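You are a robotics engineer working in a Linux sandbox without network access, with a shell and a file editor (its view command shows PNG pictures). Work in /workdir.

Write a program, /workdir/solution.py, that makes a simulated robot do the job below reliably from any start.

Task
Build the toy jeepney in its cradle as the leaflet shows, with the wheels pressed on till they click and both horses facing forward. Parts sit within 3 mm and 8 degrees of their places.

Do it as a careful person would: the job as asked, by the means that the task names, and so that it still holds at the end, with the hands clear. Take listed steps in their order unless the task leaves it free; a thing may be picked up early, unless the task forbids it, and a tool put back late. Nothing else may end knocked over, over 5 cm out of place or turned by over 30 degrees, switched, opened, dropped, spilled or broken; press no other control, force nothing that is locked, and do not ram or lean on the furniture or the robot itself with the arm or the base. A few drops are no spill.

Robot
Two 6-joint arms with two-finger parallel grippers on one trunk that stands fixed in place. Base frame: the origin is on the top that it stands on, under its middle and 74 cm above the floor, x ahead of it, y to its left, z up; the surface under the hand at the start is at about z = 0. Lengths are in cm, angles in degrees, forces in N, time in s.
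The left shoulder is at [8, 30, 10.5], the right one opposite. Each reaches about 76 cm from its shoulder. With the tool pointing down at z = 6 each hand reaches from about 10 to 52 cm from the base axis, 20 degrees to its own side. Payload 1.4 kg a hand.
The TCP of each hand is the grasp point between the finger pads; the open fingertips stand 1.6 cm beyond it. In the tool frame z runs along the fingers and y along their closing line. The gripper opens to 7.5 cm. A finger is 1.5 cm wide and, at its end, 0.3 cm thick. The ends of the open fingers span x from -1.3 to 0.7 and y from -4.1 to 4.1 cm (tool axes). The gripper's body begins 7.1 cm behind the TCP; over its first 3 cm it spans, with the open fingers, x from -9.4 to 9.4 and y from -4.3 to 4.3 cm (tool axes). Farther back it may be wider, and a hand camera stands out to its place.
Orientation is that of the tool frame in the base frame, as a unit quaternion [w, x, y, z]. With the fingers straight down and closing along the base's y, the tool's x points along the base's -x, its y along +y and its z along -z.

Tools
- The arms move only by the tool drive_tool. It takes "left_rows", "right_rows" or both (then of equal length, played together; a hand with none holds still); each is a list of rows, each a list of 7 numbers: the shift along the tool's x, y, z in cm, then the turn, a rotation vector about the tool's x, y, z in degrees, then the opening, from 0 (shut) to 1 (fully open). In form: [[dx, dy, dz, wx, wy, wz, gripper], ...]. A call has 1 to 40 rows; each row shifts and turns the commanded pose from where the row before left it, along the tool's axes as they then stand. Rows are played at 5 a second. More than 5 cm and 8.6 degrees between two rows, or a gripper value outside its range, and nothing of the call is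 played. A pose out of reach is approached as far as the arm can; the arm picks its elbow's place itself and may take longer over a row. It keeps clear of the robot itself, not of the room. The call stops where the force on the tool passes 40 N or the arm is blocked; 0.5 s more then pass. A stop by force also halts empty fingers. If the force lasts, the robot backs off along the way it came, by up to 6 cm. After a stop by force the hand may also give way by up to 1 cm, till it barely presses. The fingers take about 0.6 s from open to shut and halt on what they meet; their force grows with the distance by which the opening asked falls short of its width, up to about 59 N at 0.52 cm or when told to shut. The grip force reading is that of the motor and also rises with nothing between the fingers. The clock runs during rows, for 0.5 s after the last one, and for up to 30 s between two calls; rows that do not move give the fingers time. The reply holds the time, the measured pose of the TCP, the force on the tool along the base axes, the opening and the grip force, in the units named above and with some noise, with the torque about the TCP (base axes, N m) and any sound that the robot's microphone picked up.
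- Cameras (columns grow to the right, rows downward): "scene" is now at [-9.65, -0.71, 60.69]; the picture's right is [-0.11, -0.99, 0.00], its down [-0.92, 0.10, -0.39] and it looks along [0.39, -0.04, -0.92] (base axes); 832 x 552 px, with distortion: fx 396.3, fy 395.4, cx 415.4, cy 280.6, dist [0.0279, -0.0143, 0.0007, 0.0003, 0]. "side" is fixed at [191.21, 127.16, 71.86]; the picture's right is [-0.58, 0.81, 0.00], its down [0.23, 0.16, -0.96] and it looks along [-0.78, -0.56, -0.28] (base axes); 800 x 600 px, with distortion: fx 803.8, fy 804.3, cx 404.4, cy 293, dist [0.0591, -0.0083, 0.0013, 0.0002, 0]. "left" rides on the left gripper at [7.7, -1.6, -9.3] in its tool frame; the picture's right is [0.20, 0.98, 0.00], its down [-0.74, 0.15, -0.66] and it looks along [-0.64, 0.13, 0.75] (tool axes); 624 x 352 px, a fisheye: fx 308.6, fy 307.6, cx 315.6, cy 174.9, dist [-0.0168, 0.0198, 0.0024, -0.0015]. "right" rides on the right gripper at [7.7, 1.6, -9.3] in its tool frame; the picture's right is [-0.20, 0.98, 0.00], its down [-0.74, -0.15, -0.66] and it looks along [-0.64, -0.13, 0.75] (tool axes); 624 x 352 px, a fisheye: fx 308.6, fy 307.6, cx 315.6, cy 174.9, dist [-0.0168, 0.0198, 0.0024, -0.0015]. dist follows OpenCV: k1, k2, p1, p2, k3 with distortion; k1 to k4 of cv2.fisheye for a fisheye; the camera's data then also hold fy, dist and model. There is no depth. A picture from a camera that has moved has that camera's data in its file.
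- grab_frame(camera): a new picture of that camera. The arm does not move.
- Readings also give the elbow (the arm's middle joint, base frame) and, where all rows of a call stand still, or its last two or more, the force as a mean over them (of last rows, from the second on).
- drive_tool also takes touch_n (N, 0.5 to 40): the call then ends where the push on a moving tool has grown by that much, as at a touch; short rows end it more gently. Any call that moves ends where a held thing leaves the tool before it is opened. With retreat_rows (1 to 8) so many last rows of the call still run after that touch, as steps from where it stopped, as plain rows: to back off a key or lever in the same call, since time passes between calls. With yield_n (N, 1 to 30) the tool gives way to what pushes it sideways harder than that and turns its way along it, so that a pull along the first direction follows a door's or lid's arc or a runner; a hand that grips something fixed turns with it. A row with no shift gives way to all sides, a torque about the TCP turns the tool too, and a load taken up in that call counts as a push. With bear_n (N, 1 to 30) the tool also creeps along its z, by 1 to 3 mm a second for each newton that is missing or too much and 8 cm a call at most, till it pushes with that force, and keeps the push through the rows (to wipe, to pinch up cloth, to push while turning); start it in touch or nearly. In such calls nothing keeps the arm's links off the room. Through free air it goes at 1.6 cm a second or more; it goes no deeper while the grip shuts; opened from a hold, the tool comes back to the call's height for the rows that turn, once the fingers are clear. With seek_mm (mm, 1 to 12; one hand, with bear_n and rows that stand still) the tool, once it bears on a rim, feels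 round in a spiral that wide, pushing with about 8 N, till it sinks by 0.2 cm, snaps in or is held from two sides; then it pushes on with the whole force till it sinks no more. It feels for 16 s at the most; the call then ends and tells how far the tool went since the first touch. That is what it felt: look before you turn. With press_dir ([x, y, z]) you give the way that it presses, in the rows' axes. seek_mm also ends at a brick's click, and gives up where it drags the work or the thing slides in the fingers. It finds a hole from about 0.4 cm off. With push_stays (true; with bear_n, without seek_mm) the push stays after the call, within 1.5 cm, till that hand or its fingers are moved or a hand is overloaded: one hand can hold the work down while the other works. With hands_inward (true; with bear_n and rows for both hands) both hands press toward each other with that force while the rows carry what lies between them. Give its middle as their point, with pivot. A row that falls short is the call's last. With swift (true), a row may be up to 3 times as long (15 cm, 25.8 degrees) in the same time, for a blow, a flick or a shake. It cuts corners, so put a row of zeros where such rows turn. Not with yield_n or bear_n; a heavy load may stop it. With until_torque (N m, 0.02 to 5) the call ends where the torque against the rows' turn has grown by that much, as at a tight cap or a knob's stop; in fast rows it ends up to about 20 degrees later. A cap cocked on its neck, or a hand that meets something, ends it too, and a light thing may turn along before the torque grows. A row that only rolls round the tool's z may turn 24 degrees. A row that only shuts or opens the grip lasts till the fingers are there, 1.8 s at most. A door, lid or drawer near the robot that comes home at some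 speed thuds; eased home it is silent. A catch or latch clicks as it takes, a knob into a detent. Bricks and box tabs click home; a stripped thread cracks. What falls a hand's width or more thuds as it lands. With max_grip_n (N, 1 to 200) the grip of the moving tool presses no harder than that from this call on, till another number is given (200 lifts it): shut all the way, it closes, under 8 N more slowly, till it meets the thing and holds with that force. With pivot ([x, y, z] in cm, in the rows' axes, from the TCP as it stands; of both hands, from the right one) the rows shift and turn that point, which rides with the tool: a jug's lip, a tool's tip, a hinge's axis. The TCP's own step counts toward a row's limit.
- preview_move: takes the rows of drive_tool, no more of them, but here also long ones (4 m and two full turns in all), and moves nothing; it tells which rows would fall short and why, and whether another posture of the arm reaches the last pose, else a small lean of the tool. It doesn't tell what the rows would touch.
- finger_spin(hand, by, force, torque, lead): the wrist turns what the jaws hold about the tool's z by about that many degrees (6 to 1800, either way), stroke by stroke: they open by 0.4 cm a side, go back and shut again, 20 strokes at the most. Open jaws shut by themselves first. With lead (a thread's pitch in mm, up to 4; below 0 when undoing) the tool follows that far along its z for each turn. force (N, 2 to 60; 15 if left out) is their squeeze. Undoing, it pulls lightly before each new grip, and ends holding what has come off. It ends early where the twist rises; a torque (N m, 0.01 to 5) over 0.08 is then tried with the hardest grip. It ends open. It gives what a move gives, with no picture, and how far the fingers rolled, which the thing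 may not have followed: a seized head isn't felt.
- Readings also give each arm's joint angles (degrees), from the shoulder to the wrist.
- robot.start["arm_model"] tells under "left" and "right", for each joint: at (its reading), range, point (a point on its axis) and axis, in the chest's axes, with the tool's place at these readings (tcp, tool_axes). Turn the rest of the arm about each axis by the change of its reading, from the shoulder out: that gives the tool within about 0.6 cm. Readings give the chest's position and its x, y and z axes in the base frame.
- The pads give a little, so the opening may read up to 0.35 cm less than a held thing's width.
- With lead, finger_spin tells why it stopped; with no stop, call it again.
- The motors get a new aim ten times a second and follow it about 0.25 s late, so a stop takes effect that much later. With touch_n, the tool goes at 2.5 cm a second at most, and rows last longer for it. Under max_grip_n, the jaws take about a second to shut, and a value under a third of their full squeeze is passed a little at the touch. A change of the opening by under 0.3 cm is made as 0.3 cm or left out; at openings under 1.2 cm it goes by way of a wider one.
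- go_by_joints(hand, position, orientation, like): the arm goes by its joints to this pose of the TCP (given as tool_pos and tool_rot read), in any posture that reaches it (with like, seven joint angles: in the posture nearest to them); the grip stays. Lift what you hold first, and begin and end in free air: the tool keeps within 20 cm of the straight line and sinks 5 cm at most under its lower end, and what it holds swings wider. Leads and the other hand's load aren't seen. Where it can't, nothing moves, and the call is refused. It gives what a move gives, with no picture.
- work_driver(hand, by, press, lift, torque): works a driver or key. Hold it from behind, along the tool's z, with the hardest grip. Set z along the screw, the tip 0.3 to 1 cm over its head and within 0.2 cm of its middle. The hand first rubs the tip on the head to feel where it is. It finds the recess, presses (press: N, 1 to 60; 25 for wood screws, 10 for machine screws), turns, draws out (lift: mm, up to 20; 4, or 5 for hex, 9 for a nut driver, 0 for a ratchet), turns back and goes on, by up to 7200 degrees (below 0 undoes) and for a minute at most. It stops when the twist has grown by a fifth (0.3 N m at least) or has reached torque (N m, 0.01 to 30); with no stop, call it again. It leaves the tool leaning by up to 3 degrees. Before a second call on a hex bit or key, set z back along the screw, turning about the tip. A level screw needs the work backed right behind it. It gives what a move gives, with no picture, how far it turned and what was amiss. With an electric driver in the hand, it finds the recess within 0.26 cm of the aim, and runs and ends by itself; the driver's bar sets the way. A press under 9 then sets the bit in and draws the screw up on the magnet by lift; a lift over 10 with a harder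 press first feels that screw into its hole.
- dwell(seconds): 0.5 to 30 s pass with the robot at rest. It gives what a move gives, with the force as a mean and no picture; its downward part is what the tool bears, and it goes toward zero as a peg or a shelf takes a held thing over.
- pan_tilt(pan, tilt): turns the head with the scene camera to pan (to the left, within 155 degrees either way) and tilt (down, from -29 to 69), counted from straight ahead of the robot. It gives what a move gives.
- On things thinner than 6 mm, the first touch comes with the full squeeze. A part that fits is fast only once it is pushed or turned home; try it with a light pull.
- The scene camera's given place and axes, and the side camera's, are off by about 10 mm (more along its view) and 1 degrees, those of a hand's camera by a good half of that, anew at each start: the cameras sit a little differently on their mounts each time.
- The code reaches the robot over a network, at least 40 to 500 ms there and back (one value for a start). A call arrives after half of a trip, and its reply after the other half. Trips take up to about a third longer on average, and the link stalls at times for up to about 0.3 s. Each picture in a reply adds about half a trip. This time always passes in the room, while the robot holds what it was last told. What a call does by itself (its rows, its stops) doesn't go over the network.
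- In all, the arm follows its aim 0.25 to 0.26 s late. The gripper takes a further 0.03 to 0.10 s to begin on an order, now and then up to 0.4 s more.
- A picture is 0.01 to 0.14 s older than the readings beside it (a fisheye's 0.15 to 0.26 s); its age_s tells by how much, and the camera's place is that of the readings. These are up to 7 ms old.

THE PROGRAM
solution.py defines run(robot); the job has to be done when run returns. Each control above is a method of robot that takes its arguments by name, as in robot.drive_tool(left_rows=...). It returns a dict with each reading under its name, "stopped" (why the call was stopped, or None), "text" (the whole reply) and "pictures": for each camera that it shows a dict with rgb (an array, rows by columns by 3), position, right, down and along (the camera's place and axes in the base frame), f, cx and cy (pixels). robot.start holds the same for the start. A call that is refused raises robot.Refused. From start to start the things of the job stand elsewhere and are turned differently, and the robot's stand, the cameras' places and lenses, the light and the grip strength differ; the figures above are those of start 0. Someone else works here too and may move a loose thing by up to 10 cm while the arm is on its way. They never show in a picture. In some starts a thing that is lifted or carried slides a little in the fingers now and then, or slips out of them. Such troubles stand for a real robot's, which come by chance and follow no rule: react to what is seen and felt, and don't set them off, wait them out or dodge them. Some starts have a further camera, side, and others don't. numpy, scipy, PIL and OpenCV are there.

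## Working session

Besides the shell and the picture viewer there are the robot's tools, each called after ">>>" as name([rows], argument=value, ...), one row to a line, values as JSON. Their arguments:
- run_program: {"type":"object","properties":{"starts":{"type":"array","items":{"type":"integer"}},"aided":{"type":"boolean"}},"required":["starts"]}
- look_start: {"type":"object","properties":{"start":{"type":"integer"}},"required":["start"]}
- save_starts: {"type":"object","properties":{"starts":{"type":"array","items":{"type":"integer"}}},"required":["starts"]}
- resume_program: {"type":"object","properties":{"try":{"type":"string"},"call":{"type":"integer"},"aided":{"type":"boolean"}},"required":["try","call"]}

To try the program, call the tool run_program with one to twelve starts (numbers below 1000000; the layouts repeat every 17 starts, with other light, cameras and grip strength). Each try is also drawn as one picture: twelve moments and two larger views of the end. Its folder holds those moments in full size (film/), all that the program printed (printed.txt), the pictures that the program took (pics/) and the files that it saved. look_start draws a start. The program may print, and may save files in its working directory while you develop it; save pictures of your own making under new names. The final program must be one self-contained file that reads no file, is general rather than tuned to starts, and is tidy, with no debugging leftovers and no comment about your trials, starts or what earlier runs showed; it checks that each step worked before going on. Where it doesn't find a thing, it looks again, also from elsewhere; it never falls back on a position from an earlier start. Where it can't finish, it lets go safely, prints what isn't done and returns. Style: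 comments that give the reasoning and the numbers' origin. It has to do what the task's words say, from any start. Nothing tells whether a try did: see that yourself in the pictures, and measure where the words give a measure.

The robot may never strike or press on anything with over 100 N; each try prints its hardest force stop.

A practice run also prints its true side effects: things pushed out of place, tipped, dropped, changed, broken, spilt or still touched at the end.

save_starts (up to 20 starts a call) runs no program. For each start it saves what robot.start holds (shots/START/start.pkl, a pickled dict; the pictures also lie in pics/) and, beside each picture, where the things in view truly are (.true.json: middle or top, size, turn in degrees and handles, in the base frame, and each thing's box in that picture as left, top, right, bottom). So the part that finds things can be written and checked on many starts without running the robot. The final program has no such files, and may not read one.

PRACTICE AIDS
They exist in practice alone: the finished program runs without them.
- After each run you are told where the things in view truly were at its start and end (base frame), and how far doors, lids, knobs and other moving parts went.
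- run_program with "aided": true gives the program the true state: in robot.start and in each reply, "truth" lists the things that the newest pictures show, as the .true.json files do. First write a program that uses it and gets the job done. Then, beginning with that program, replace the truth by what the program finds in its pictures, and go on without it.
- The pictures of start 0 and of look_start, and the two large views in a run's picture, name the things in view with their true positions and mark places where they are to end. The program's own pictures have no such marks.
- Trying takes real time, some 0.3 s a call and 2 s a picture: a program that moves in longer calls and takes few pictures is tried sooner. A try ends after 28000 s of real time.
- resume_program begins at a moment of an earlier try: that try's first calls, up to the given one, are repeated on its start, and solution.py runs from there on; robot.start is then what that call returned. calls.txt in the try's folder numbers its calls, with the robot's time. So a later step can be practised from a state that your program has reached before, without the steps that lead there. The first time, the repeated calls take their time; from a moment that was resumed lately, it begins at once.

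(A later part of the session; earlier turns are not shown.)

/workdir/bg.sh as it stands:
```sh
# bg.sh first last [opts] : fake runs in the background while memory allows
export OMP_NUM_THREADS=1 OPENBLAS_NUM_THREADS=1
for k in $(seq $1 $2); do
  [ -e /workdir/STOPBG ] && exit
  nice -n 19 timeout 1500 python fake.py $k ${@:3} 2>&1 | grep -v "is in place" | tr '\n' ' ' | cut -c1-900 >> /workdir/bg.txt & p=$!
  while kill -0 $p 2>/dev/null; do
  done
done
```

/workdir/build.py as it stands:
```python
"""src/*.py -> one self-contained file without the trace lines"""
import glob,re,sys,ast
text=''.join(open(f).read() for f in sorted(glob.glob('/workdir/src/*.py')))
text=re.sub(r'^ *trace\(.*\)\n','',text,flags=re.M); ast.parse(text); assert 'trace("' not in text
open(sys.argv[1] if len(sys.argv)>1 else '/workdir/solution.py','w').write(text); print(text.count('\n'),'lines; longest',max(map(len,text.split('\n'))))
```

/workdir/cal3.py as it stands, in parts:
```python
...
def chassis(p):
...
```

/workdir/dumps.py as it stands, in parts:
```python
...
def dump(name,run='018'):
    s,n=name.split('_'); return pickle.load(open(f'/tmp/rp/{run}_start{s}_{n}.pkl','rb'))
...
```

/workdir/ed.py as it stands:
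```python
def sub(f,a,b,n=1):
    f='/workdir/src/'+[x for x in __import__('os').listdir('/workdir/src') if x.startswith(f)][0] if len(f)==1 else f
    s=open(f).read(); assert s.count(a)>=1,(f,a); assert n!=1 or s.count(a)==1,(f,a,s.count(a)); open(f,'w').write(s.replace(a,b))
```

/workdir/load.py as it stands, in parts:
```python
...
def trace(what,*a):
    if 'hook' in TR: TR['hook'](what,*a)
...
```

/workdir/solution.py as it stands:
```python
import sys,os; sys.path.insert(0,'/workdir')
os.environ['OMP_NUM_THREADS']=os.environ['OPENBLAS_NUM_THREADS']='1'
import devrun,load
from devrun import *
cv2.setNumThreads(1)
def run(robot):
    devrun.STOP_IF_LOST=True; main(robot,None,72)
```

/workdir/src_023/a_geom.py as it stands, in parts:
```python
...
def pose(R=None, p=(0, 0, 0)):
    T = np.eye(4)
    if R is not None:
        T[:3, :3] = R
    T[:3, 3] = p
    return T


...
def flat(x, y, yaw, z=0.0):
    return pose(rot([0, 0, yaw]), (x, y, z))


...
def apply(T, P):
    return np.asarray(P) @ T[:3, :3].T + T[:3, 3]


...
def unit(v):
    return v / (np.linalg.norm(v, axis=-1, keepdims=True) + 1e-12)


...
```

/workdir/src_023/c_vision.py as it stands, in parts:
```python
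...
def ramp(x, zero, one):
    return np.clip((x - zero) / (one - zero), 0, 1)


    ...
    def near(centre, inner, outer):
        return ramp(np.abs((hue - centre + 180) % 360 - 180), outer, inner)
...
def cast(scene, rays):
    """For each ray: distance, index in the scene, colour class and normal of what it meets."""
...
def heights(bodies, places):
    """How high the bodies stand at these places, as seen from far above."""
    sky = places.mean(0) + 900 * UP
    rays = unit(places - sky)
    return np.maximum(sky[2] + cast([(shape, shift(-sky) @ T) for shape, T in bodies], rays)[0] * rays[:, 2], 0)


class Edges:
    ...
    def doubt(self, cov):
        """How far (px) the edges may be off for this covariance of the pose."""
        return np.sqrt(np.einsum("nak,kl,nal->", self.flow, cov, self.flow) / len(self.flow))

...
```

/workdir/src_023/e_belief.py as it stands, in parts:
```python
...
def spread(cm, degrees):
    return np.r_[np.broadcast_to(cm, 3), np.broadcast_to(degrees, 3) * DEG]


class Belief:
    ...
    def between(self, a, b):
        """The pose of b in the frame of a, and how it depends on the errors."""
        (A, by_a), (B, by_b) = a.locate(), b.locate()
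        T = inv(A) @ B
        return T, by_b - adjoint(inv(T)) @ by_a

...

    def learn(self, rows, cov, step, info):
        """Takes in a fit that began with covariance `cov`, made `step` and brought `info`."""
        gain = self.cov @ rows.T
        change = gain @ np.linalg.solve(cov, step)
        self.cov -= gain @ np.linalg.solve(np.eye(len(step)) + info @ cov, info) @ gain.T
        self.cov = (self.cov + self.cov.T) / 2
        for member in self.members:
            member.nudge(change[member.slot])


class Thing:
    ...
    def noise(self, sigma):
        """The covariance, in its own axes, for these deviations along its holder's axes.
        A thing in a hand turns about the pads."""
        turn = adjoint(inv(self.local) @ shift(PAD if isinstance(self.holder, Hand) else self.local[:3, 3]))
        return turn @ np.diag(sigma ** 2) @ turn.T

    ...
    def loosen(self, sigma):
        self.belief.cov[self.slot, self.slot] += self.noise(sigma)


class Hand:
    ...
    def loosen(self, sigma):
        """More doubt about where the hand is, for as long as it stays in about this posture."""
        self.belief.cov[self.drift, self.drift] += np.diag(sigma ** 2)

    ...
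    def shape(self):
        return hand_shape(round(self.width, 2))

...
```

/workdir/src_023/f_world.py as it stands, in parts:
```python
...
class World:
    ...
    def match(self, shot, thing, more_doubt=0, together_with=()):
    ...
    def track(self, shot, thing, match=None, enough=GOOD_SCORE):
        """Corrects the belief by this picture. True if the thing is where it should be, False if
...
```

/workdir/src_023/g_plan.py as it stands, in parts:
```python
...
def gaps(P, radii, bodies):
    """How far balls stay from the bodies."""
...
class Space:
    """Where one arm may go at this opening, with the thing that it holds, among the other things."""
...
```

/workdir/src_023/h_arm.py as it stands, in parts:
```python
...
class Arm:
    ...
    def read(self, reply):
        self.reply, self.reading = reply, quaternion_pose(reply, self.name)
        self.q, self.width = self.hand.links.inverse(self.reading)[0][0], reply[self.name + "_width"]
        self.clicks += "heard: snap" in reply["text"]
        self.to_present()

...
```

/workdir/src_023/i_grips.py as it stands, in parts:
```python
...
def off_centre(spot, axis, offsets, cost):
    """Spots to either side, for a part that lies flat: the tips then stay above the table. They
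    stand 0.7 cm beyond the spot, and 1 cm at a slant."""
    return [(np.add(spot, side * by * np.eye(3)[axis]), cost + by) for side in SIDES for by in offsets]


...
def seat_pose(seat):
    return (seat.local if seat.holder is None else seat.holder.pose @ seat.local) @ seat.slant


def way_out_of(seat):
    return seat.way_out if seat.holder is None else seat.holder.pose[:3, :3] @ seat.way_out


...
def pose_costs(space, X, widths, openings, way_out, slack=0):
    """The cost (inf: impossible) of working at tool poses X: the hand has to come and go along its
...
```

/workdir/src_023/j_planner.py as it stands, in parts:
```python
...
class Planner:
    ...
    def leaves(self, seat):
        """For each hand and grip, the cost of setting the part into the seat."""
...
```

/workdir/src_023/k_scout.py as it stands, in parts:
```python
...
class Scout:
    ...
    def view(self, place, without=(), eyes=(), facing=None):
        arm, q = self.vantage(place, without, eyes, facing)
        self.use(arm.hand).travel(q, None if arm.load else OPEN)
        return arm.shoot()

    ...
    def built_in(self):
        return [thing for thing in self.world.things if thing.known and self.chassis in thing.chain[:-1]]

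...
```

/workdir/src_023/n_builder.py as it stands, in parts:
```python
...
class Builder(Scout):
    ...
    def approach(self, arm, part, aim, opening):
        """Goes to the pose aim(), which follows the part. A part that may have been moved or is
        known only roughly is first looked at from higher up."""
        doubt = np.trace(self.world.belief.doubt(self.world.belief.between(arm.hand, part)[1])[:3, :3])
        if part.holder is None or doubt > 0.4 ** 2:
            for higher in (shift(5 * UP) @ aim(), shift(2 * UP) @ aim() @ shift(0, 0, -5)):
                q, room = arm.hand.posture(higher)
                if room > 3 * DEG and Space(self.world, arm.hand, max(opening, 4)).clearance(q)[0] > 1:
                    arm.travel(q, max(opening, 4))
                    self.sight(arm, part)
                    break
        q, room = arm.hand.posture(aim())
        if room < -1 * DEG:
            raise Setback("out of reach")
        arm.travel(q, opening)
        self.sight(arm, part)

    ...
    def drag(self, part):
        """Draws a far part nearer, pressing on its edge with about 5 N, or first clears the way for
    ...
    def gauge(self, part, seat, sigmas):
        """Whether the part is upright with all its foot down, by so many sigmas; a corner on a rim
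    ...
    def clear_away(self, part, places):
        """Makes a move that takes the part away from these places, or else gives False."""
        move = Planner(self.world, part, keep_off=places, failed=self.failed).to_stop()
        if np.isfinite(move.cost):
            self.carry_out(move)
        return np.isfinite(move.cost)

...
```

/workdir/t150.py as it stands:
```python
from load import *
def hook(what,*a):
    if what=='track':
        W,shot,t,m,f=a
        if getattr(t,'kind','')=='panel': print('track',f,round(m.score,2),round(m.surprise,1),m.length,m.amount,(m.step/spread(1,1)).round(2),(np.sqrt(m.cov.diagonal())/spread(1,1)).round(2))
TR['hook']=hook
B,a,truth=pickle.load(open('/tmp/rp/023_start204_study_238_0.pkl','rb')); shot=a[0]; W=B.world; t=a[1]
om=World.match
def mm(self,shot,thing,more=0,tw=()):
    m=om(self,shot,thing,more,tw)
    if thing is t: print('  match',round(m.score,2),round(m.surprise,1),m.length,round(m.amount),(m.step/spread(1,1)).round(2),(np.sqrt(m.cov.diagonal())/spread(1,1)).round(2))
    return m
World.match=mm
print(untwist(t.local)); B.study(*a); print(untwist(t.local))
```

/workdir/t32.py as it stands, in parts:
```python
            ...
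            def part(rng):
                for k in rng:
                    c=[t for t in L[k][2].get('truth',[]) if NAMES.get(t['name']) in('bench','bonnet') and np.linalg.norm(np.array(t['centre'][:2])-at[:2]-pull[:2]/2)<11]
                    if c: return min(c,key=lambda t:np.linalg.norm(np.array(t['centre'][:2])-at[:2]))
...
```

```bash
cd /workdir && export OMP_NUM_THREADS=1 OPENBLAS_NUM_THREADS=1 && python - <<'E'
from ed import sub
sub('j','''        """Close to the arm's foot, the camera may find room only if the horse goes in at a slant.
        It then rights itself; it would stay leaning beyond 12 degrees."""
        if self.part.kind == "horse" and np.isinf(self.leaves(seat).min()):
            slants = [pose(rot([lean * DEG, 0, turn * DEG])) for lean in (-8, 8) for turn in (0, -4, 4)]
            seat = min((seat._replace(slant=slant) for slant in slants), key=lambda seat: self.leaves(seat).min())
''','''        """Close to the arm's foot, the camera may find room only if the horse goes in at a slant, the
        least that will do. It then rights itself; it would stay leaning beyond 12 degrees."""
        for lean, turn in ((8, 4), (9, 5.5), (10, 7)):
            if self.part.kind == "horse" and np.isinf(self.leaves(seat).min()):
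                slants = [pose(rot([side * lean * DEG, 0, way * turn * DEG])) for side in SIDES for way in (0, -1, 1)]
                seat = min((seat._replace(slant=slant) for slant in slants), key=lambda seat: self.leaves(seat).min())
''')
sub('f','''            other, sigma = max(((self.match(shot, thing, thing.noise(sigma)), sigma) for sigma in sigmas), key=lambda pair: pair[0].amount)
            if other.score > max(0.45, match.score + (0.12 if match.surprise < 4 else -0.02)) and other.amount > 0.9 * match.amount:
                thing.loosen(sigma)
''','''            others = [(self.match(shot, thing, thing.noise(sigma)), sigma) for sigma in sigmas]
            other, sigma = max(others, key=lambda pair: pair[0].amount)
            needed = max(0.45, match.score + (0.12 if match.surprise < 4 else -0.02))
            # A held panel is seen edge-on and without its ends, so a long slide is likelier a false match.
            farthest = 2.5 if thing.kind == "panel" and sigmas is SLID else np.inf
            if other.score > needed and other.amount > 0.9 * match.amount and other.surprise < farthest:
                thing.loosen(sigma)
''')
E
python t150.py | tail -2; (timeout 500 python fake.py 1009 2>&1 | grep -v "is in place" | tail -3) & (timeout 500 python fake.py 3 2>&1 | grep -v "is in place" | tail -3); wait; python build.py /tmp/tidy_024.py; awk 'length>125 {print FILENAME":"NR": "$0}' /tmp/tidy_024.py | cut -c1-220
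```

```text
track True 0.51 0.8 333.8503330805728 88.02363475978132 [ 0.03  0.02  0.03  0.09 -0.41 -0.08] [0.13 0.04 0.09 0.41 1.21 0.22]
[-0.08 -0.07  5.83 -3.13 -0.    0.02]
Setback with the horse: there is no way to bring the horse to its place.
Stopped, as there is no way to bring the horse to its place. Not in place: horse, horse.
1009 MISSING horse,horse 85s robot 484s rss 362MB 
The jeepney is built.
3 OK 137s robot 694s rss 349MB 207:HIT bench -1.2 | 210:HIT panel -0.2 | 295:HIT bench -0.9
2845 lines; longest 136
/tmp/tidy_024.py:357:                                 near(40, 16, 26) * ramp(sat, 0.35, 0.5) * ramp(val, 12, 24) * ramp(val, 70, 50)),   # in the shade
/tmp/tidy_024.py:417:         pale = spots[(abs(x - 25) < 20) & (abs(y) < 45) & (spots.min(1) > 0.7 * spots.max(1)) & (abs(spots[:, 1] - 170) < 80)]
/tmp/tidy_024.py:895:             self.belief.rewrite(self.drift, kept * np.eye(Belief.SIZE)[self.drift], np.diag(self.DRIFT ** 2) * (1 - kept ** 2))
/tmp/tidy_024.py:1034:         if thing.kind == "horse" and thing.holder and thing.holder.kind == "bonnet" and shows_through(shot.view, match.scene):
/tmp/tidy_024.py:1165:             match.legible = thing.kind == "sign" and match.score > GOOD_SCORE and max(lettering(shot.view, match.pose)) > LEGIBLE
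/tmp/tidy_024.py:1211:         matches = [match for match in matches if match.legible or (match.score > SCORE_TO_FIND[thing.kind] and match.evidence > 1)]
/tmp/tidy_024.py:1282:     return 2 * np.c_[to_arm - balls[:, 3] - np.r_[np.full(len(balls) - 6, 5.3), [4.0] * 6], to_foot - balls[-6:, 3] - 5.3].min(1)
/tmp/tidy_024.py:1360:         for exits in (self.exits, self.side_exits, lambda q: np.repeat(self.exits(q), 3, 0) + RANDOM.normal(0, 0.3, (33, 6))):
/tmp/tidy_024.py:1640:             self.cost[k] += 20 * (gaps(apply(self.pose[k], balls[:, :3]), balls[:, 3], [(rider.shape, rider.local)]).min() < 0.3)
/tmp/tidy_024.py:1673:         for back, out, space.width in ((0, 0, wide), (STAND_OFF / 2, 0, wide), (0, 1, shut), (0, 0, shut), (STAND_OFF, 0, wide)):
/tmp/tidy_024.py:1749:         swept = np.vstack([apply(shift(out * way_out_of(seat)) @ seat_pose(seat), self.part.shape.skin) for out in (0, 0.7, 1.4)])
/tmp/tidy_024.py:1888:     ring = np.concatenate([np.linspace(a, b, 25) for a, b in itertools.pairwise([(0, -1), (0, 1), (1, 1), (1, -1), (0, -1)])])
/tmp/tidy_024.py:2122:         if self.built_in() and np.trace(world.belief.doubt(world.belief.between(shot.hand.camera, chassis)[1])[:3, :3]) > 0.6 ** 2:
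/tmp/tidy_024.py:2123:             world.track(shot, chassis, world.match(shot, chassis, chassis.noise(spread(0.15, 0.5)), self.built_in()), WHOLE_SCORE)
/tmp/tidy_024.py:2503:             return shift(middle + share * BOARD_SLIDE * rot(veer * DEG * UP) @ way) @ flat(0, 0, share * yaw * DEG) @ shift(-middle)
/tmp/tidy_024.py:2509:             return room.min() > 2 * DEG and space.clearance(q).min() > 0.3 and gaps(skin, np.zeros(len(skin)), space.bodies).min() > 0.8
/tmp/tidy_024.py:2561:         cost = pose_costs(Space(self.world, arm.hand, OPEN, [part], other_parked=True), seat_pose(seat) @ turns @ inv(part.local),
/tmp/tidy_024.py:2744:         if not (other and (self.clear_away(other, places) or self.drag(other) or self.clear_away(other, [other.pose[:3, 3]]))):
/tmp/tidy_024.py:2818:         steps = [(stock[side][k], Seat(chassis, flat(x, side * 5.05, (1 - side) * np.pi / 2, AXLE_Z), np.array([0, side * 1.5, 0])))
```

```bash
cd /workdir && grep -n '.\{121,\}' src/*.py | cut -c5-230
```

```text
a_geom.py:120:           [box(x + s * half_x, x + s * X, y - half_y, y + half_y, z0, z1, mirroring(floor, floor, top)) for s in (-1, 1)]
c_vision.py:28:                                near(40, 16, 26) * ramp(sat, 0.35, 0.5) * ramp(val, 12, 24) * ramp(val, 70, 50)),   # in the shade
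c_vision.py:88:        pale = spots[(abs(x - 25) < 20) & (abs(y) < 45) & (spots.min(1) > 0.7 * spots.max(1)) & (abs(spots[:, 1] - 170) < 80)]
c_vision.py:193:        quality = ((here >= before) & (here > after)) / (1 + ((10 + 0.06 * profile[:, 3:-3].mean(2)) / (here + 1e-6)) ** 2)
c_vision.py:208:    P = apply(T, shape.centre + (shape.hi.max(0) - shape.centre) * np.random.default_rng(0).uniform(-0.9, 0.9, (400, 3)))
e_belief.py:149:            self.belief.rewrite(self.drift, kept * np.eye(Belief.SIZE)[self.drift], np.diag(self.DRIFT ** 2) * (1 - kept ** 2))
f_world.py:99:        if thing.kind == "horse" and thing.holder and thing.holder.kind == "bonnet" and shows_through(shot.view, match.scene):
f_world.py:183:                    yield np.sqrt(len(i)) * min(share, 0.8, 0.8 / share) * weight[i].mean(), np.median(places[i, :2], axis=0)
f_world.py:192:        rise, *slope = linprog((1, 0, 0), -levers, skin[:, 2] - floor, bounds=[(None, None), (-0.8, 0.8), (-0.8, 0.8)]).x
f_world.py:232:            match.legible = thing.kind == "sign" and match.score > GOOD_SCORE and max(lettering(shot.view, match.pose)) > LEGIBLE
f_world.py:248:            bare = (cast(self.scene(shot.hand), unit(seen).reshape(-1, 3))[1] < 0).reshape(97, 97) & shot.view.shows(pixels)
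f_world.py:280:        matches = [match for match in matches if match.legible or (match.score > SCORE_TO_FIND[thing.kind] and match.evidence > 1)]
g_plan.py:12:BEHIND_JEEPNEY = Shape([prism([(17, 0), (60, 0), (60, 28), (31, 28)], 1, -32, 26, ANY), box(37, 60, -150, 150, 0, 100, ANY)])
g_plan.py:60:    return 2 * np.c_[to_arm - balls[:, 3] - np.r_[np.full(len(balls) - 6, 5.3), [4.0] * 6], to_foot - balls[-6:, 3] - 5.3].min(1)
g_plan.py:117:        return [*self.postures_near(poses), *(np.r_[q[0], fold, 0, roll * DEG] for fold in FOLDS for roll in (-90, 0, 90))]
g_plan.py:138:        for exits in (self.exits, self.side_exits, lambda q: np.repeat(self.exits(q), 3, 0) + RANDOM.normal(0, 0.3, (33, 6))):
h_arm.py:165:        rows = np.r_[0, np.cumsum(np.max([lengths / 4.6, angles / (7.8 * DEG), swings / (9 * DEG)], axis=0) / pace + 1e-6)]
h_arm.py:167:        marks = rows[-1] / count * np.r_[1:count, count - 0.35, count]      # it eases out, so as to be still for a picture
i_grips.py:30:    "panel": [(2, 6.17, off_centre((-4.5, 0, 3.08), 1, [0.55, 0.8], 2.5) + off_centre((4.5, 0, 3.08), 1, [0.55, 0.8], 2.5))],
i_grips.py:86:            self.cost[k] += 20 * (gaps(apply(self.pose[k], balls[:, :3]), balls[:, 3], [(rider.shape, rider.local)]).min() < 0.3)
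i_grips.py:119:        for back, out, space.width in ((0, 0, wide), (STAND_OFF / 2, 0, wide), (0, 1, shut), (0, 0, shut), (STAND_OFF, 0, wide)):
j_planner.py:51:            i = np.flatnonzero((np.minimum(cost, cost.min() + STOP_COST + 3) > extra + grips.cost) & (X[:, 2, 2] < -0.3))
j_planner.py:66:        swept = np.vstack([apply(shift(out * way_out_of(seat)) @ seat_pose(seat), self.part.shape.skin) for out in (0, 0.7, 1.4)])
j_planner.py:205:    ring = np.concatenate([np.linspace(a, b, 25) for a, b in itertools.pairwise([(0, -1), (0, 1), (1, 1), (1, -1), (0, -1)])])
j_planner.py:211:    touching = np.array([padded[i:i + n, j:j + n] - z for (i, j), z in zip(cells + CELLS, points[lowest, 2])], np.float32)
k_scout.py:159:        for thing in sorted(marks + [self.chassis] * self.chassis.known, key=lambda thing: -world.clearness(shot, thing)):
k_scout.py:178:        if self.built_in() and np.trace(world.belief.doubt(world.belief.between(shot.hand.camera, chassis)[1])[:3, :3]) > 0.6 ** 2:
k_scout.py:179:            world.track(shot, chassis, world.match(shot, chassis, chassis.noise(spread(0.15, 0.5)), self.built_in()), WHOLE_SCORE)
k_scout.py:221:        return shot.view.shows(shot.view.project(seen), 25) & (distance < 55) & (cast(scene, unit(seen))[0] > distance - 2)
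k_scout.py:252:        places = places[heights(self.world.fixtures + [(t.shape, t.pose) for t in [self.leaflet] if t.known], places) < 1]
k_scout.py:305:        middle, eyes, is_sign = apply(thing.pose, thing.shape.centre), [shot.hand.camera.pose[:3, 3]], thing is self.sign
n_builder.py:109:        space, way = Space(world, arm.hand, arm.width, [arm.load, board]), unit((arm.hand.links.foot - middle) * (1, 1, 0))
n_builder.py:112:            return shift(middle + share * BOARD_SLIDE * rot(veer * DEG * UP) @ way) @ flat(0, 0, share * yaw * DEG) @ shift(-middle)
n_builder.py:118:            return room.min() > 2 * DEG and space.clearance(q).min() > 0.3 and gaps(skin, np.zeros(len(skin)), space.bodies).min() > 0.8
n_builder.py:142:        if part.holder is not None or np.linalg.norm(hand.links.foot - place) < EASY_REACH or len(self.dragged[part]) > 5:
n_builder.py:148:        if gain < 3.5 and blockers and (self.clear_away(blockers[0], [place, place + 6 * way]) or self.drag(blockers[0])):
n_builder.py:172:        cost = pose_costs(Space(self.world, arm.hand, OPEN, [part], other_parked=True), seat_pose(seat) @ turns @ inv(part.local),
n_builder.py:228:            if seen and (seat.holder is None or ((k or part is not self.roof) and self.gauge(part, seat, 1.5 * (k < 2)))):
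n_builder.py:325:        near = sorted((thing for thing in self.waiting(part) if thing.holder is None or distance(thing) < 16), key=distance)
n_builder.py:349:        covers += [thing for thing in self.world.things if thing.known and thing.kind == "horse" and thing.holder is part]
n_builder.py:359:        if not (other and (self.clear_away(other, places) or self.drag(other) or self.clear_away(other, [other.pose[:3, 3]]))):
n_builder.py:435:        steps = [(stock[side][k], Seat(chassis, flat(x, side * 5.05, (1 - side) * np.pi / 2, AXLE_Z), np.array([0, side * 1.5, 0])))
```

```bash
cd /workdir && export OMP_NUM_THREADS=1 OPENBLAS_NUM_THREADS=1 && cp -r src /tmp/src_before && cat > wrap.py <<'E'
import glob,ast
BR={'a_geom':{120:'for s in'},'c_vision':{88:'(abs(spots[:, 1]',208:'np.random.default'},'e_belief':{149:'np.diag('},
'f_world':{99:'shows_through',192:'bounds=',232:'max(lettering',248:'shot.view.shows',280:'if match.legible'},
'g_plan':{12:'box(37',60:'to_foot -',117:'*(np.r_',138:'lambda q'},'h_arm':{},
'i_grips':{30:'off_centre((4.5',86:'[(rider',119:'(0, 0, shut)'},
'j_planner':{51:'(X[:, 2, 2]',66:'for out in',205:'for a, b in',211:'np.float32'},
'k_scout':{159:'key=',178:'np.trace',179:'WHOLE_SCORE',221:'(cast(',252:'places) <'},
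'n_builder':{112:'flat(0, 0',118:'gaps(skin',142:'len(self.dragged',148:'self.drag(blockers',172:'seat_pose(seat)',228:'self.gauge',325:'key=',349:'if thing.known',359:'self.clear_away(other, [',435:'np.array([0, side'}}
def wrap(line,key):
    i=line.rindex(key); head=line[:i].rstrip(); st=[]
    for k,c in enumerate(head):
        if c in '([{': st.append(k)
        if c in ')]}': st.pop()
    ind=len(line)-len(line.lstrip())
    if st: return head+'\n'+' '*(st[-1]+1)+line[i:]
    return head+' \\\n'+' '*(ind+(8 if line.lstrip().startswith('if ') else 4))+line[i:]
for n,b in BR.items():
    f=f'src/{n}.py'; t=open(f).read(); L=t.split('\n')
    for k,key in b.items(): L[k-1]=wrap(L[k-1],key)
    u='\n'.join(L); assert ast.dump(ast.parse(u))==ast.dump(ast.parse(t)); open(f,'w').write(u)
E
python wrap.py && python - <<'E'
from ed import sub
sub('c','''        quality = ((here >= before) & (here > after)) / (1 + ((10 + 0.06 * profile[:, 3:-3].mean(2)) / (here + 1e-6)) ** 2)
''','''        grain = 10 + 0.06 * profile[:, 3:-3].mean(2)
        quality = ((here >= before) & (here > after)) / (1 + (grain / (here + 1e-6)) ** 2)
''')
sub('f','''                    yield np.sqrt(len(i)) * min(share, 0.8, 0.8 / share) * weight[i].mean(), np.median(places[i, :2], axis=0)
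''','''                    merit = np.sqrt(len(i)) * min(share, 0.8, 0.8 / share) * weight[i].mean()
                    yield merit, np.median(places[i, :2], axis=0)
''')
sub('k','''        middle, eyes, is_sign = apply(thing.pose, thing.shape.centre), [shot.hand.camera.pose[:3, 3]], thing is self.sign
''','''        middle, eyes = apply(thing.pose, thing.shape.centre), [shot.hand.camera.pose[:3, 3]]
        is_sign = thing is self.sign
''')
sub('n','''        space, way = Space(world, arm.hand, arm.width, [arm.load, board]), unit((arm.hand.links.foot - middle) * (1, 1, 0))
''','''        space = Space(world, arm.hand, arm.width, [arm.load, board])
        way = unit((arm.hand.links.foot - middle) * (1, 1, 0))
''')
E
sed -n 20,32p src/c_vision.py; sed -n 186,197p src/c_vision.py; sed -n 160,170p src/h_arm.py; diff -r /tmp/src_before src | grep '^>' | cut -c1-150
```

```text
    def near(centre, inner, outer):
        return ramp(np.abs((hue - centre + 180) % 360 - 180), outer, inner)
    dark = ramp(val, 135, 85) * ramp(sat * val, 32, 18)
    classes = {TABLE: near(120, 45, 70) * ramp(sat, 0.5, 0.35) * ramp(val, 45, 90),
               BLACK: dark, FINGER: dark, LIGHT: 1 - dark, ANY: np.full_like(val, 0.5),
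               CHROME: 0.25 + 0.45 * ramp(val, 60, 130) * ramp(sat, 0.5, 0.25),
               WOOD: np.maximum(near(34, 7, 16) * ramp(sat, 0.22, 0.38) * ramp(val, 25, 50) * ramp(sat, 0.95, 0.75),
                                near(40, 16, 26) * ramp(sat, 0.35, 0.5) * ramp(val, 12, 24) * ramp(val, 70, 50)),   # in the shade
               RED: near(2, 12, 22) * ramp(sat, 0.25, 0.45) * ramp(val, 25, 50),
               YELLOW: near(44, 9, 16) * ramp(sat, 0.3, 0.55) * ramp(val, 35, 70),
               DECAL: near(22, 28, 36) * ramp(sat, 0.45, 0.7) * ramp(val, 25, 50),
               BLUE: near(222, 20, 35) * ramp(sat, 0.15, 0.35) * ramp(val, 15, 35),
        offsets = np.arange(-reach - 1.5, reach + 1.6, 0.5)
        line = self.pixels[:, None] + offsets[:, None] * self.normal[:, None]
        profile = sum(view.colours(line + side * (self.normal @ QUARTER_TURN)[:, None]) for side in (-1.5, 0, 1.5)) / 3
        change = profile[:, 4:] - profile[:, :-4] + profile[:, 3:-1] - profile[:, 1:-3]
        strength = np.linalg.norm(change, axis=2) / 1.5
        before, here, after = strength[:, :-2], strength[:, 1:-1], strength[:, 2:]
        offsets, line = offsets[3:-3], line[:, 3:-3]
        peak = offsets + 0.25 * (before - after) / np.minimum(before - 2 * here + after, -1e-6)
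        grain = 10 + 0.06 * profile[:, 3:-3].mean(2)
        quality = ((here >= before) & (here > after)) / (1 + (grain / (here + 1e-6)) ** 2)

        # The right colours have to lie on the right sides, and black is darker than all else.
        T = self.hand.links.forward(q)[0]
        lengths = np.linalg.norm(np.diff(T[:, :3, 3], axis=0), axis=1)
        angles = Rotation.from_matrix(T[:-1, :3, :3].transpose(0, 2, 1) @ T[1:, :3, :3]).magnitude()
        swings = np.abs(np.diff(q, axis=0)).max(1)      # a nearly straight elbow turns fast for a short way
        pace = np.clip(0.3 + 0.2 * np.minimum(clear[:-1], clear[1:]), 0.3, 1)
        rows = np.r_[0, np.cumsum(np.max([lengths / 4.6, angles / (7.8 * DEG), swings / (9 * DEG)], axis=0) / pace + 1e-6)]
        count = int(rows[-1]) + 1
        marks = rows[-1] / count * np.r_[1:count, count - 0.35, count]      # it eases out, so as to be still for a picture
        self.opening = self.opening if opening is None else min(opening, OPEN)
        if self.play(self.hand.links.forward(np.stack([np.interp(marks, rows, joint) for joint in q.T], 1))[0]):
            raise Setback("the arm was stopped")
>            [box(x + s * half_x, x + s * X, y - half_y, y + half_y, z0, z1, mirroring(floor, floor, top))
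>             for s in (-1, 1)]
>         pale = spots[(abs(x - 25) < 20) & (abs(y) < 45) & (spots.min(1) > 0.7 * spots.max(1)) &
>                      (abs(spots[:, 1] - 170) < 80)]
>         grain = 10 + 0.06 * profile[:, 3:-3].mean(2)
>         quality = ((here >= before) & (here > after)) / (1 + (grain / (here + 1e-6)) ** 2)
>     P = apply(T, shape.centre + (shape.hi.max(0) - shape.centre) *
>               np.random.default_rng(0).uniform(-0.9, 0.9, (400, 3)))
>             self.belief.rewrite(self.drift, kept * np.eye(Belief.SIZE)[self.drift],
>                                 np.diag(self.DRIFT ** 2) * (1 - kept ** 2))
>         if thing.kind == "horse" and thing.holder and thing.holder.kind == "bonnet" and \
>                 shows_through(shot.view, match.scene):
>                     merit = np.sqrt(len(i)) * min(share, 0.8, 0.8 / share) * weight[i].mean()
>                     yield merit, np.median(places[i, :2], axis=0)
>         rise, *slope = linprog((1, 0, 0), -levers, skin[:, 2] - floor,
>                                bounds=[(None, None), (-0.8, 0.8), (-0.8, 0.8)]).x
>             match.legible = thing.kind == "sign" and match.score > GOOD_SCORE and \
>                 max(lettering(shot.view, match.pose)) > LEGIBLE
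>             bare = (cast(self.scene(shot.hand), unit(seen).reshape(-1, 3))[1] < 0).reshape(97, 97) & \
>                 shot.view.shows(pixels)
>         matches = [match for match in matches
>                    if match.legible or (match.score > SCORE_TO_FIND[thing.kind] and match.evidence > 1)]
> BEHIND_JEEPNEY = Shape([prism([(17, 0), (60, 0), (60, 28), (31, 28)], 1, -32, 26, ANY),
>                         box(37, 60, -150, 150, 0, 100, ANY)])
>     return 2 * np.c_[to_arm - balls[:, 3] - np.r_[np.full(len(balls) - 6, 5.3), [4.0] * 6],
>                      to_foot - balls[-6:, 3] - 5.3].min(1)
>         return [*self.postures_near(poses),
>                 *(np.r_[q[0], fold, 0, roll * DEG] for fold in FOLDS for roll in (-90, 0, 90))]
>         for exits in (self.exits, self.side_exits,
>                       lambda q: np.repeat(self.exits(q), 3, 0) + RANDOM.normal(0, 0.3, (33, 6))):
>     "panel": [(2, 6.17, off_centre((-4.5, 0, 3.08), 1, [0.55, 0.8], 2.5) +
>                off_centre((4.5, 0, 3.08), 1, [0.55, 0.8], 2.5))],
>             self.cost[k] += 20 * (gaps(apply(self.pose[k], balls[:, :3]), balls[:, 3],
>                                        [(rider.shape, rider.local)]).min() < 0.3)
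>         for back, out, space.width in ((0, 0, wide), (STAND_OFF / 2, 0, wide), (0, 1, shut),
>                                        (0, 0, shut), (STAND_OFF, 0, wide)):
>             i = np.flatnonzero((np.minimum(cost, cost.min() + STOP_COST + 3) > extra + grips.cost) &
>                                (X[:, 2, 2] < -0.3))
>         swept = np.vstack([apply(shift(out * way_out_of(seat)) @ seat_pose(seat), self.part.shape.skin)
>                            for out in (0, 0.7, 1.4)])
>     ring = np.concatenate([np.linspace(a, b, 25)
>                            for a, b in itertools.pairwise([(0, -1), (0, 1), (1, 1), (1, -1), (0, -1)])])
>     touching = np.array([padded[i:i + n, j:j + n] - z for (i, j), z in zip(cells + CELLS, points[lowest, 2])],
>                         np.float32)
>         for thing in sorted(marks + [self.chassis] * self.chassis.known,
>                             key=lambda thing: -world.clearness(shot, thing)):
>         if self.built_in() and \
>                 np.trace(world.belief.doubt(world.belief.between(shot.hand.camera, chassis)[1])[:3, :3]) > 0.6 ** 2:
>             world.track(shot, chassis, world.match(shot, chassis, chassis.noise(spread(0.15, 0.5)), self.built_in()),
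>                         WHOLE_SCORE)
>         return shot.view.shows(shot.view.project(seen), 25) & (distance < 55) & \
>             (cast(scene, unit(seen))[0] > distance - 2)
>         places = places[heights(self.world.fixtures + [(t.shape, t.pose) for t in [self.leaflet] if t.known],
>                                 places) < 1]
>         middle, eyes = apply(thing.pose, thing.shape.centre), [shot.hand.camera.pose[:3, 3]]
>         is_sign = thing is self.sign
>         space = Space(world, arm.hand, arm.width, [arm.load, board])
>         way = unit((arm.hand.links.foot - middle) * (1, 1, 0))
>             return shift(middle + share * BOARD_SLIDE * rot(veer * DEG * UP) @ way) @ \
>                 flat(0, 0, share * yaw * DEG) @ shift(-middle)
>             return room.min() > 2 * DEG and space.clearance(q).min() > 0.3 and \
>                 gaps(skin, np.zeros(len(skin)), space.bodies).min() > 0.8
>         if part.holder is not None or np.linalg.norm(hand.links.foot - place) < EASY_REACH or \
>                 len(self.dragged[part]) > 5:
>         if gain < 3.5 and blockers and (self.clear_away(blockers[0], [place, place + 6 * way]) or
>                                         self.drag(blockers[0])):
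>         cost = pose_costs(Space(self.world, arm.hand, OPEN, [part], other_parked=True),
>                           seat_pose(seat) @ turns @ inv(part.local),
>             if seen and (seat.holder is None or ((k or part is not self.roof) and
>                                                  self.gauge(part, seat, 1.5 * (k < 2)))):
>         near = sorted((thing for thing in self.waiting(part) if thing.holder is None or distance(thing) < 16),
>                       key=distance)
>         covers += [thing for thing in self.world.things
>                    if thing.known and thing.kind == "horse" and thing.holder is part]
>         if not (other and (self.clear_away(other, places) or self.drag(other) or
>                            self.clear_away(other, [other.pose[:3, 3]]))):
>         steps = [(stock[side][k], Seat(chassis, flat(x, side * 5.05, (1 - side) * np.pi / 2, AXLE_Z),
>                                        np.array([0, side * 1.5, 0])))
```

```bash
cd /workdir && export OMP_NUM_THREADS=1 OPENBLAS_NUM_THREADS=1 && python - <<'E'
from ed import sub
sub('c','''    classes = {TABLE: near(120''','''    shaded_wood = near(40, 16, 26) * ramp(sat, 0.35, 0.5) * ramp(val, 12, 24) * ramp(val, 70, 50)
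    classes = {TABLE: near(120''')
sub('c','''                                near(40, 16, 26) * ramp(sat, 0.35, 0.5) * ramp(val, 12, 24) * ramp(val, 70, 50)),   # in the shade
''','''                                shaded_wood),
''')
sub('h','''        rows = np.r_[0, np.cumsum(np.max([lengths / 4.6, angles / (7.8 * DEG), swings / (9 * DEG)], axis=0) / pace + 1e-6)]
        count = int(rows[-1]) + 1
        marks = rows[-1] / count * np.r_[1:count, count - 0.35, count]      # it eases out, so as to be still for a picture
''','''        at_full_pace = np.max([lengths / 4.6, angles / (7.8 * DEG), swings / (9 * DEG)], axis=0)
        rows = np.r_[0, np.cumsum(at_full_pace / pace + 1e-6)]
        count = int(rows[-1]) + 1
        marks = rows[-1] / count * np.r_[1:count, count - 0.35, count]      # it eases out, to be still for a picture
''')
sub('k','''        if self.built_in() and \\
                np.trace(world.belief.doubt(world.belief.between(shot.hand.camera, chassis)[1])[:3, :3]) > 0.6 ** 2:
            world.track(shot, chassis, world.match(shot, chassis, chassis.noise(spread(0.15, 0.5)), self.built_in()),
                        WHOLE_SCORE)
''','''        if self.built_in() and world.belief.doubt_in_cm(shot.hand.camera, chassis) > 0.6:
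            match = world.match(shot, chassis, chassis.noise(spread(0.15, 0.5)), self.built_in())
            world.track(shot, chassis, match, WHOLE_SCORE)
''')
sub('n','''        doubt = np.trace(self.world.belief.doubt(self.world.belief.between(arm.hand, part)[1])[:3, :3])
        if part.holder is None or doubt > 0.4 ** 2:
''','''        if part.holder is None or self.world.belief.doubt_in_cm(arm.hand, part) > 0.4:
''')
sub('e','''    def learn(self, rows''','''    def doubt_in_cm(self, a, b):
        return np.sqrt(np.trace(self.doubt(self.between(a, b)[1])[:3, :3]))

    def learn(self, rows''')
sub('k','''        places = places[heights(self.world.fixtures + [(t.shape, t.pose) for t in [self.leaflet] if t.known],
                                places) < 1]
''','''        tall = self.world.fixtures + [(thing.shape, thing.pose) for thing in [self.leaflet] if thing.known]
        places = places[heights(tall, places) < 1]
''')
sub('n','''        cost = pose_costs(Space(self.world, arm.hand, OPEN, [part], other_parked=True),
                          seat_pose(seat) @ turns @ inv(part.local),
                          arm.width, arm.width + SPARE_TO_LEAVE, way_out_of(seat), 1)
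''','''        space = Space(self.world, arm.hand, OPEN, [part], other_parked=True)
        cost = pose_costs(space, seat_pose(seat) @ turns @ inv(part.local), arm.width, arm.width + SPARE_TO_LEAVE,
                          way_out_of(seat), 1)
''')
sub('n','''            if seen and (seat.holder is None or ((k or part is not self.roof) and
                                                 self.gauge(part, seat, 1.5 * (k < 2)))):
''','''            good_view = k or part is not self.roof
            if seen and (seat.holder is None or (good_view and self.gauge(part, seat, 1.5 * (k < 2)))):
''')
E
grep -n "doubt" src/n_builder.py | head; python build.py /tmp/tidy_024.py; (timeout 500 python fake.py 12 2>&1 | grep -v "is in place" | tail -3) & (timeout 500 python fake.py 16 2>&1 | grep -v "is in place" | tail -3); wait
```

```text
24:    """The doubt about a part that has been let go of: it may lean, or rest on a rim with one end."""
49:        if part.holder is None or self.world.belief.doubt_in_cm(arm.hand, part) > 0.4:
227:        """Whether the part stands in its seat. If this picture leaves a doubt, more are taken, of its
252:        doubt = np.sqrt(self.world.belief.doubt(gauges @ rows).diagonal())
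256:        trace("corners", gauges @ step, "|", doubt, "|", aside)
257:        if max(off_place, *np.abs(gauges @ step) + sigmas * doubt) > 1:
376:        seat, reason, impasses, in_doubt = self.seats[part], "it took too many moves", 0, part is self.roof
383:                if in_doubt and part.holder is not self.chassis:
385:                    in_doubt = False
397:                in_doubt |= isinstance(setback, Misfit) or (part is self.roof and part.holder is self.chassis)
2887 lines; longest 120
The jeepney is built.
12 OK 113s robot 632s rss 351MB 
The jeepney is built.
16 OK 131s robot 641s rss 357MB 202:HIT bench -1.1 | 219:HIT bench -1.2
```

```bash
cd /workdir && cp -r src src_024 && python build.py && cp solution.py sol_024.py && python -c "import ast;ast.parse(open('solution.py').read());import importlib.util as u;s=u.spec_from_file_location('s','solution.py');m=u.module_from_spec(s);s.loader.exec_module(m);print(m.run)"; pgrep -fa "fake.py|bg.sh"
```

```text
2887 lines; longest 120
<function run at 0x7f47a55d8400>
```

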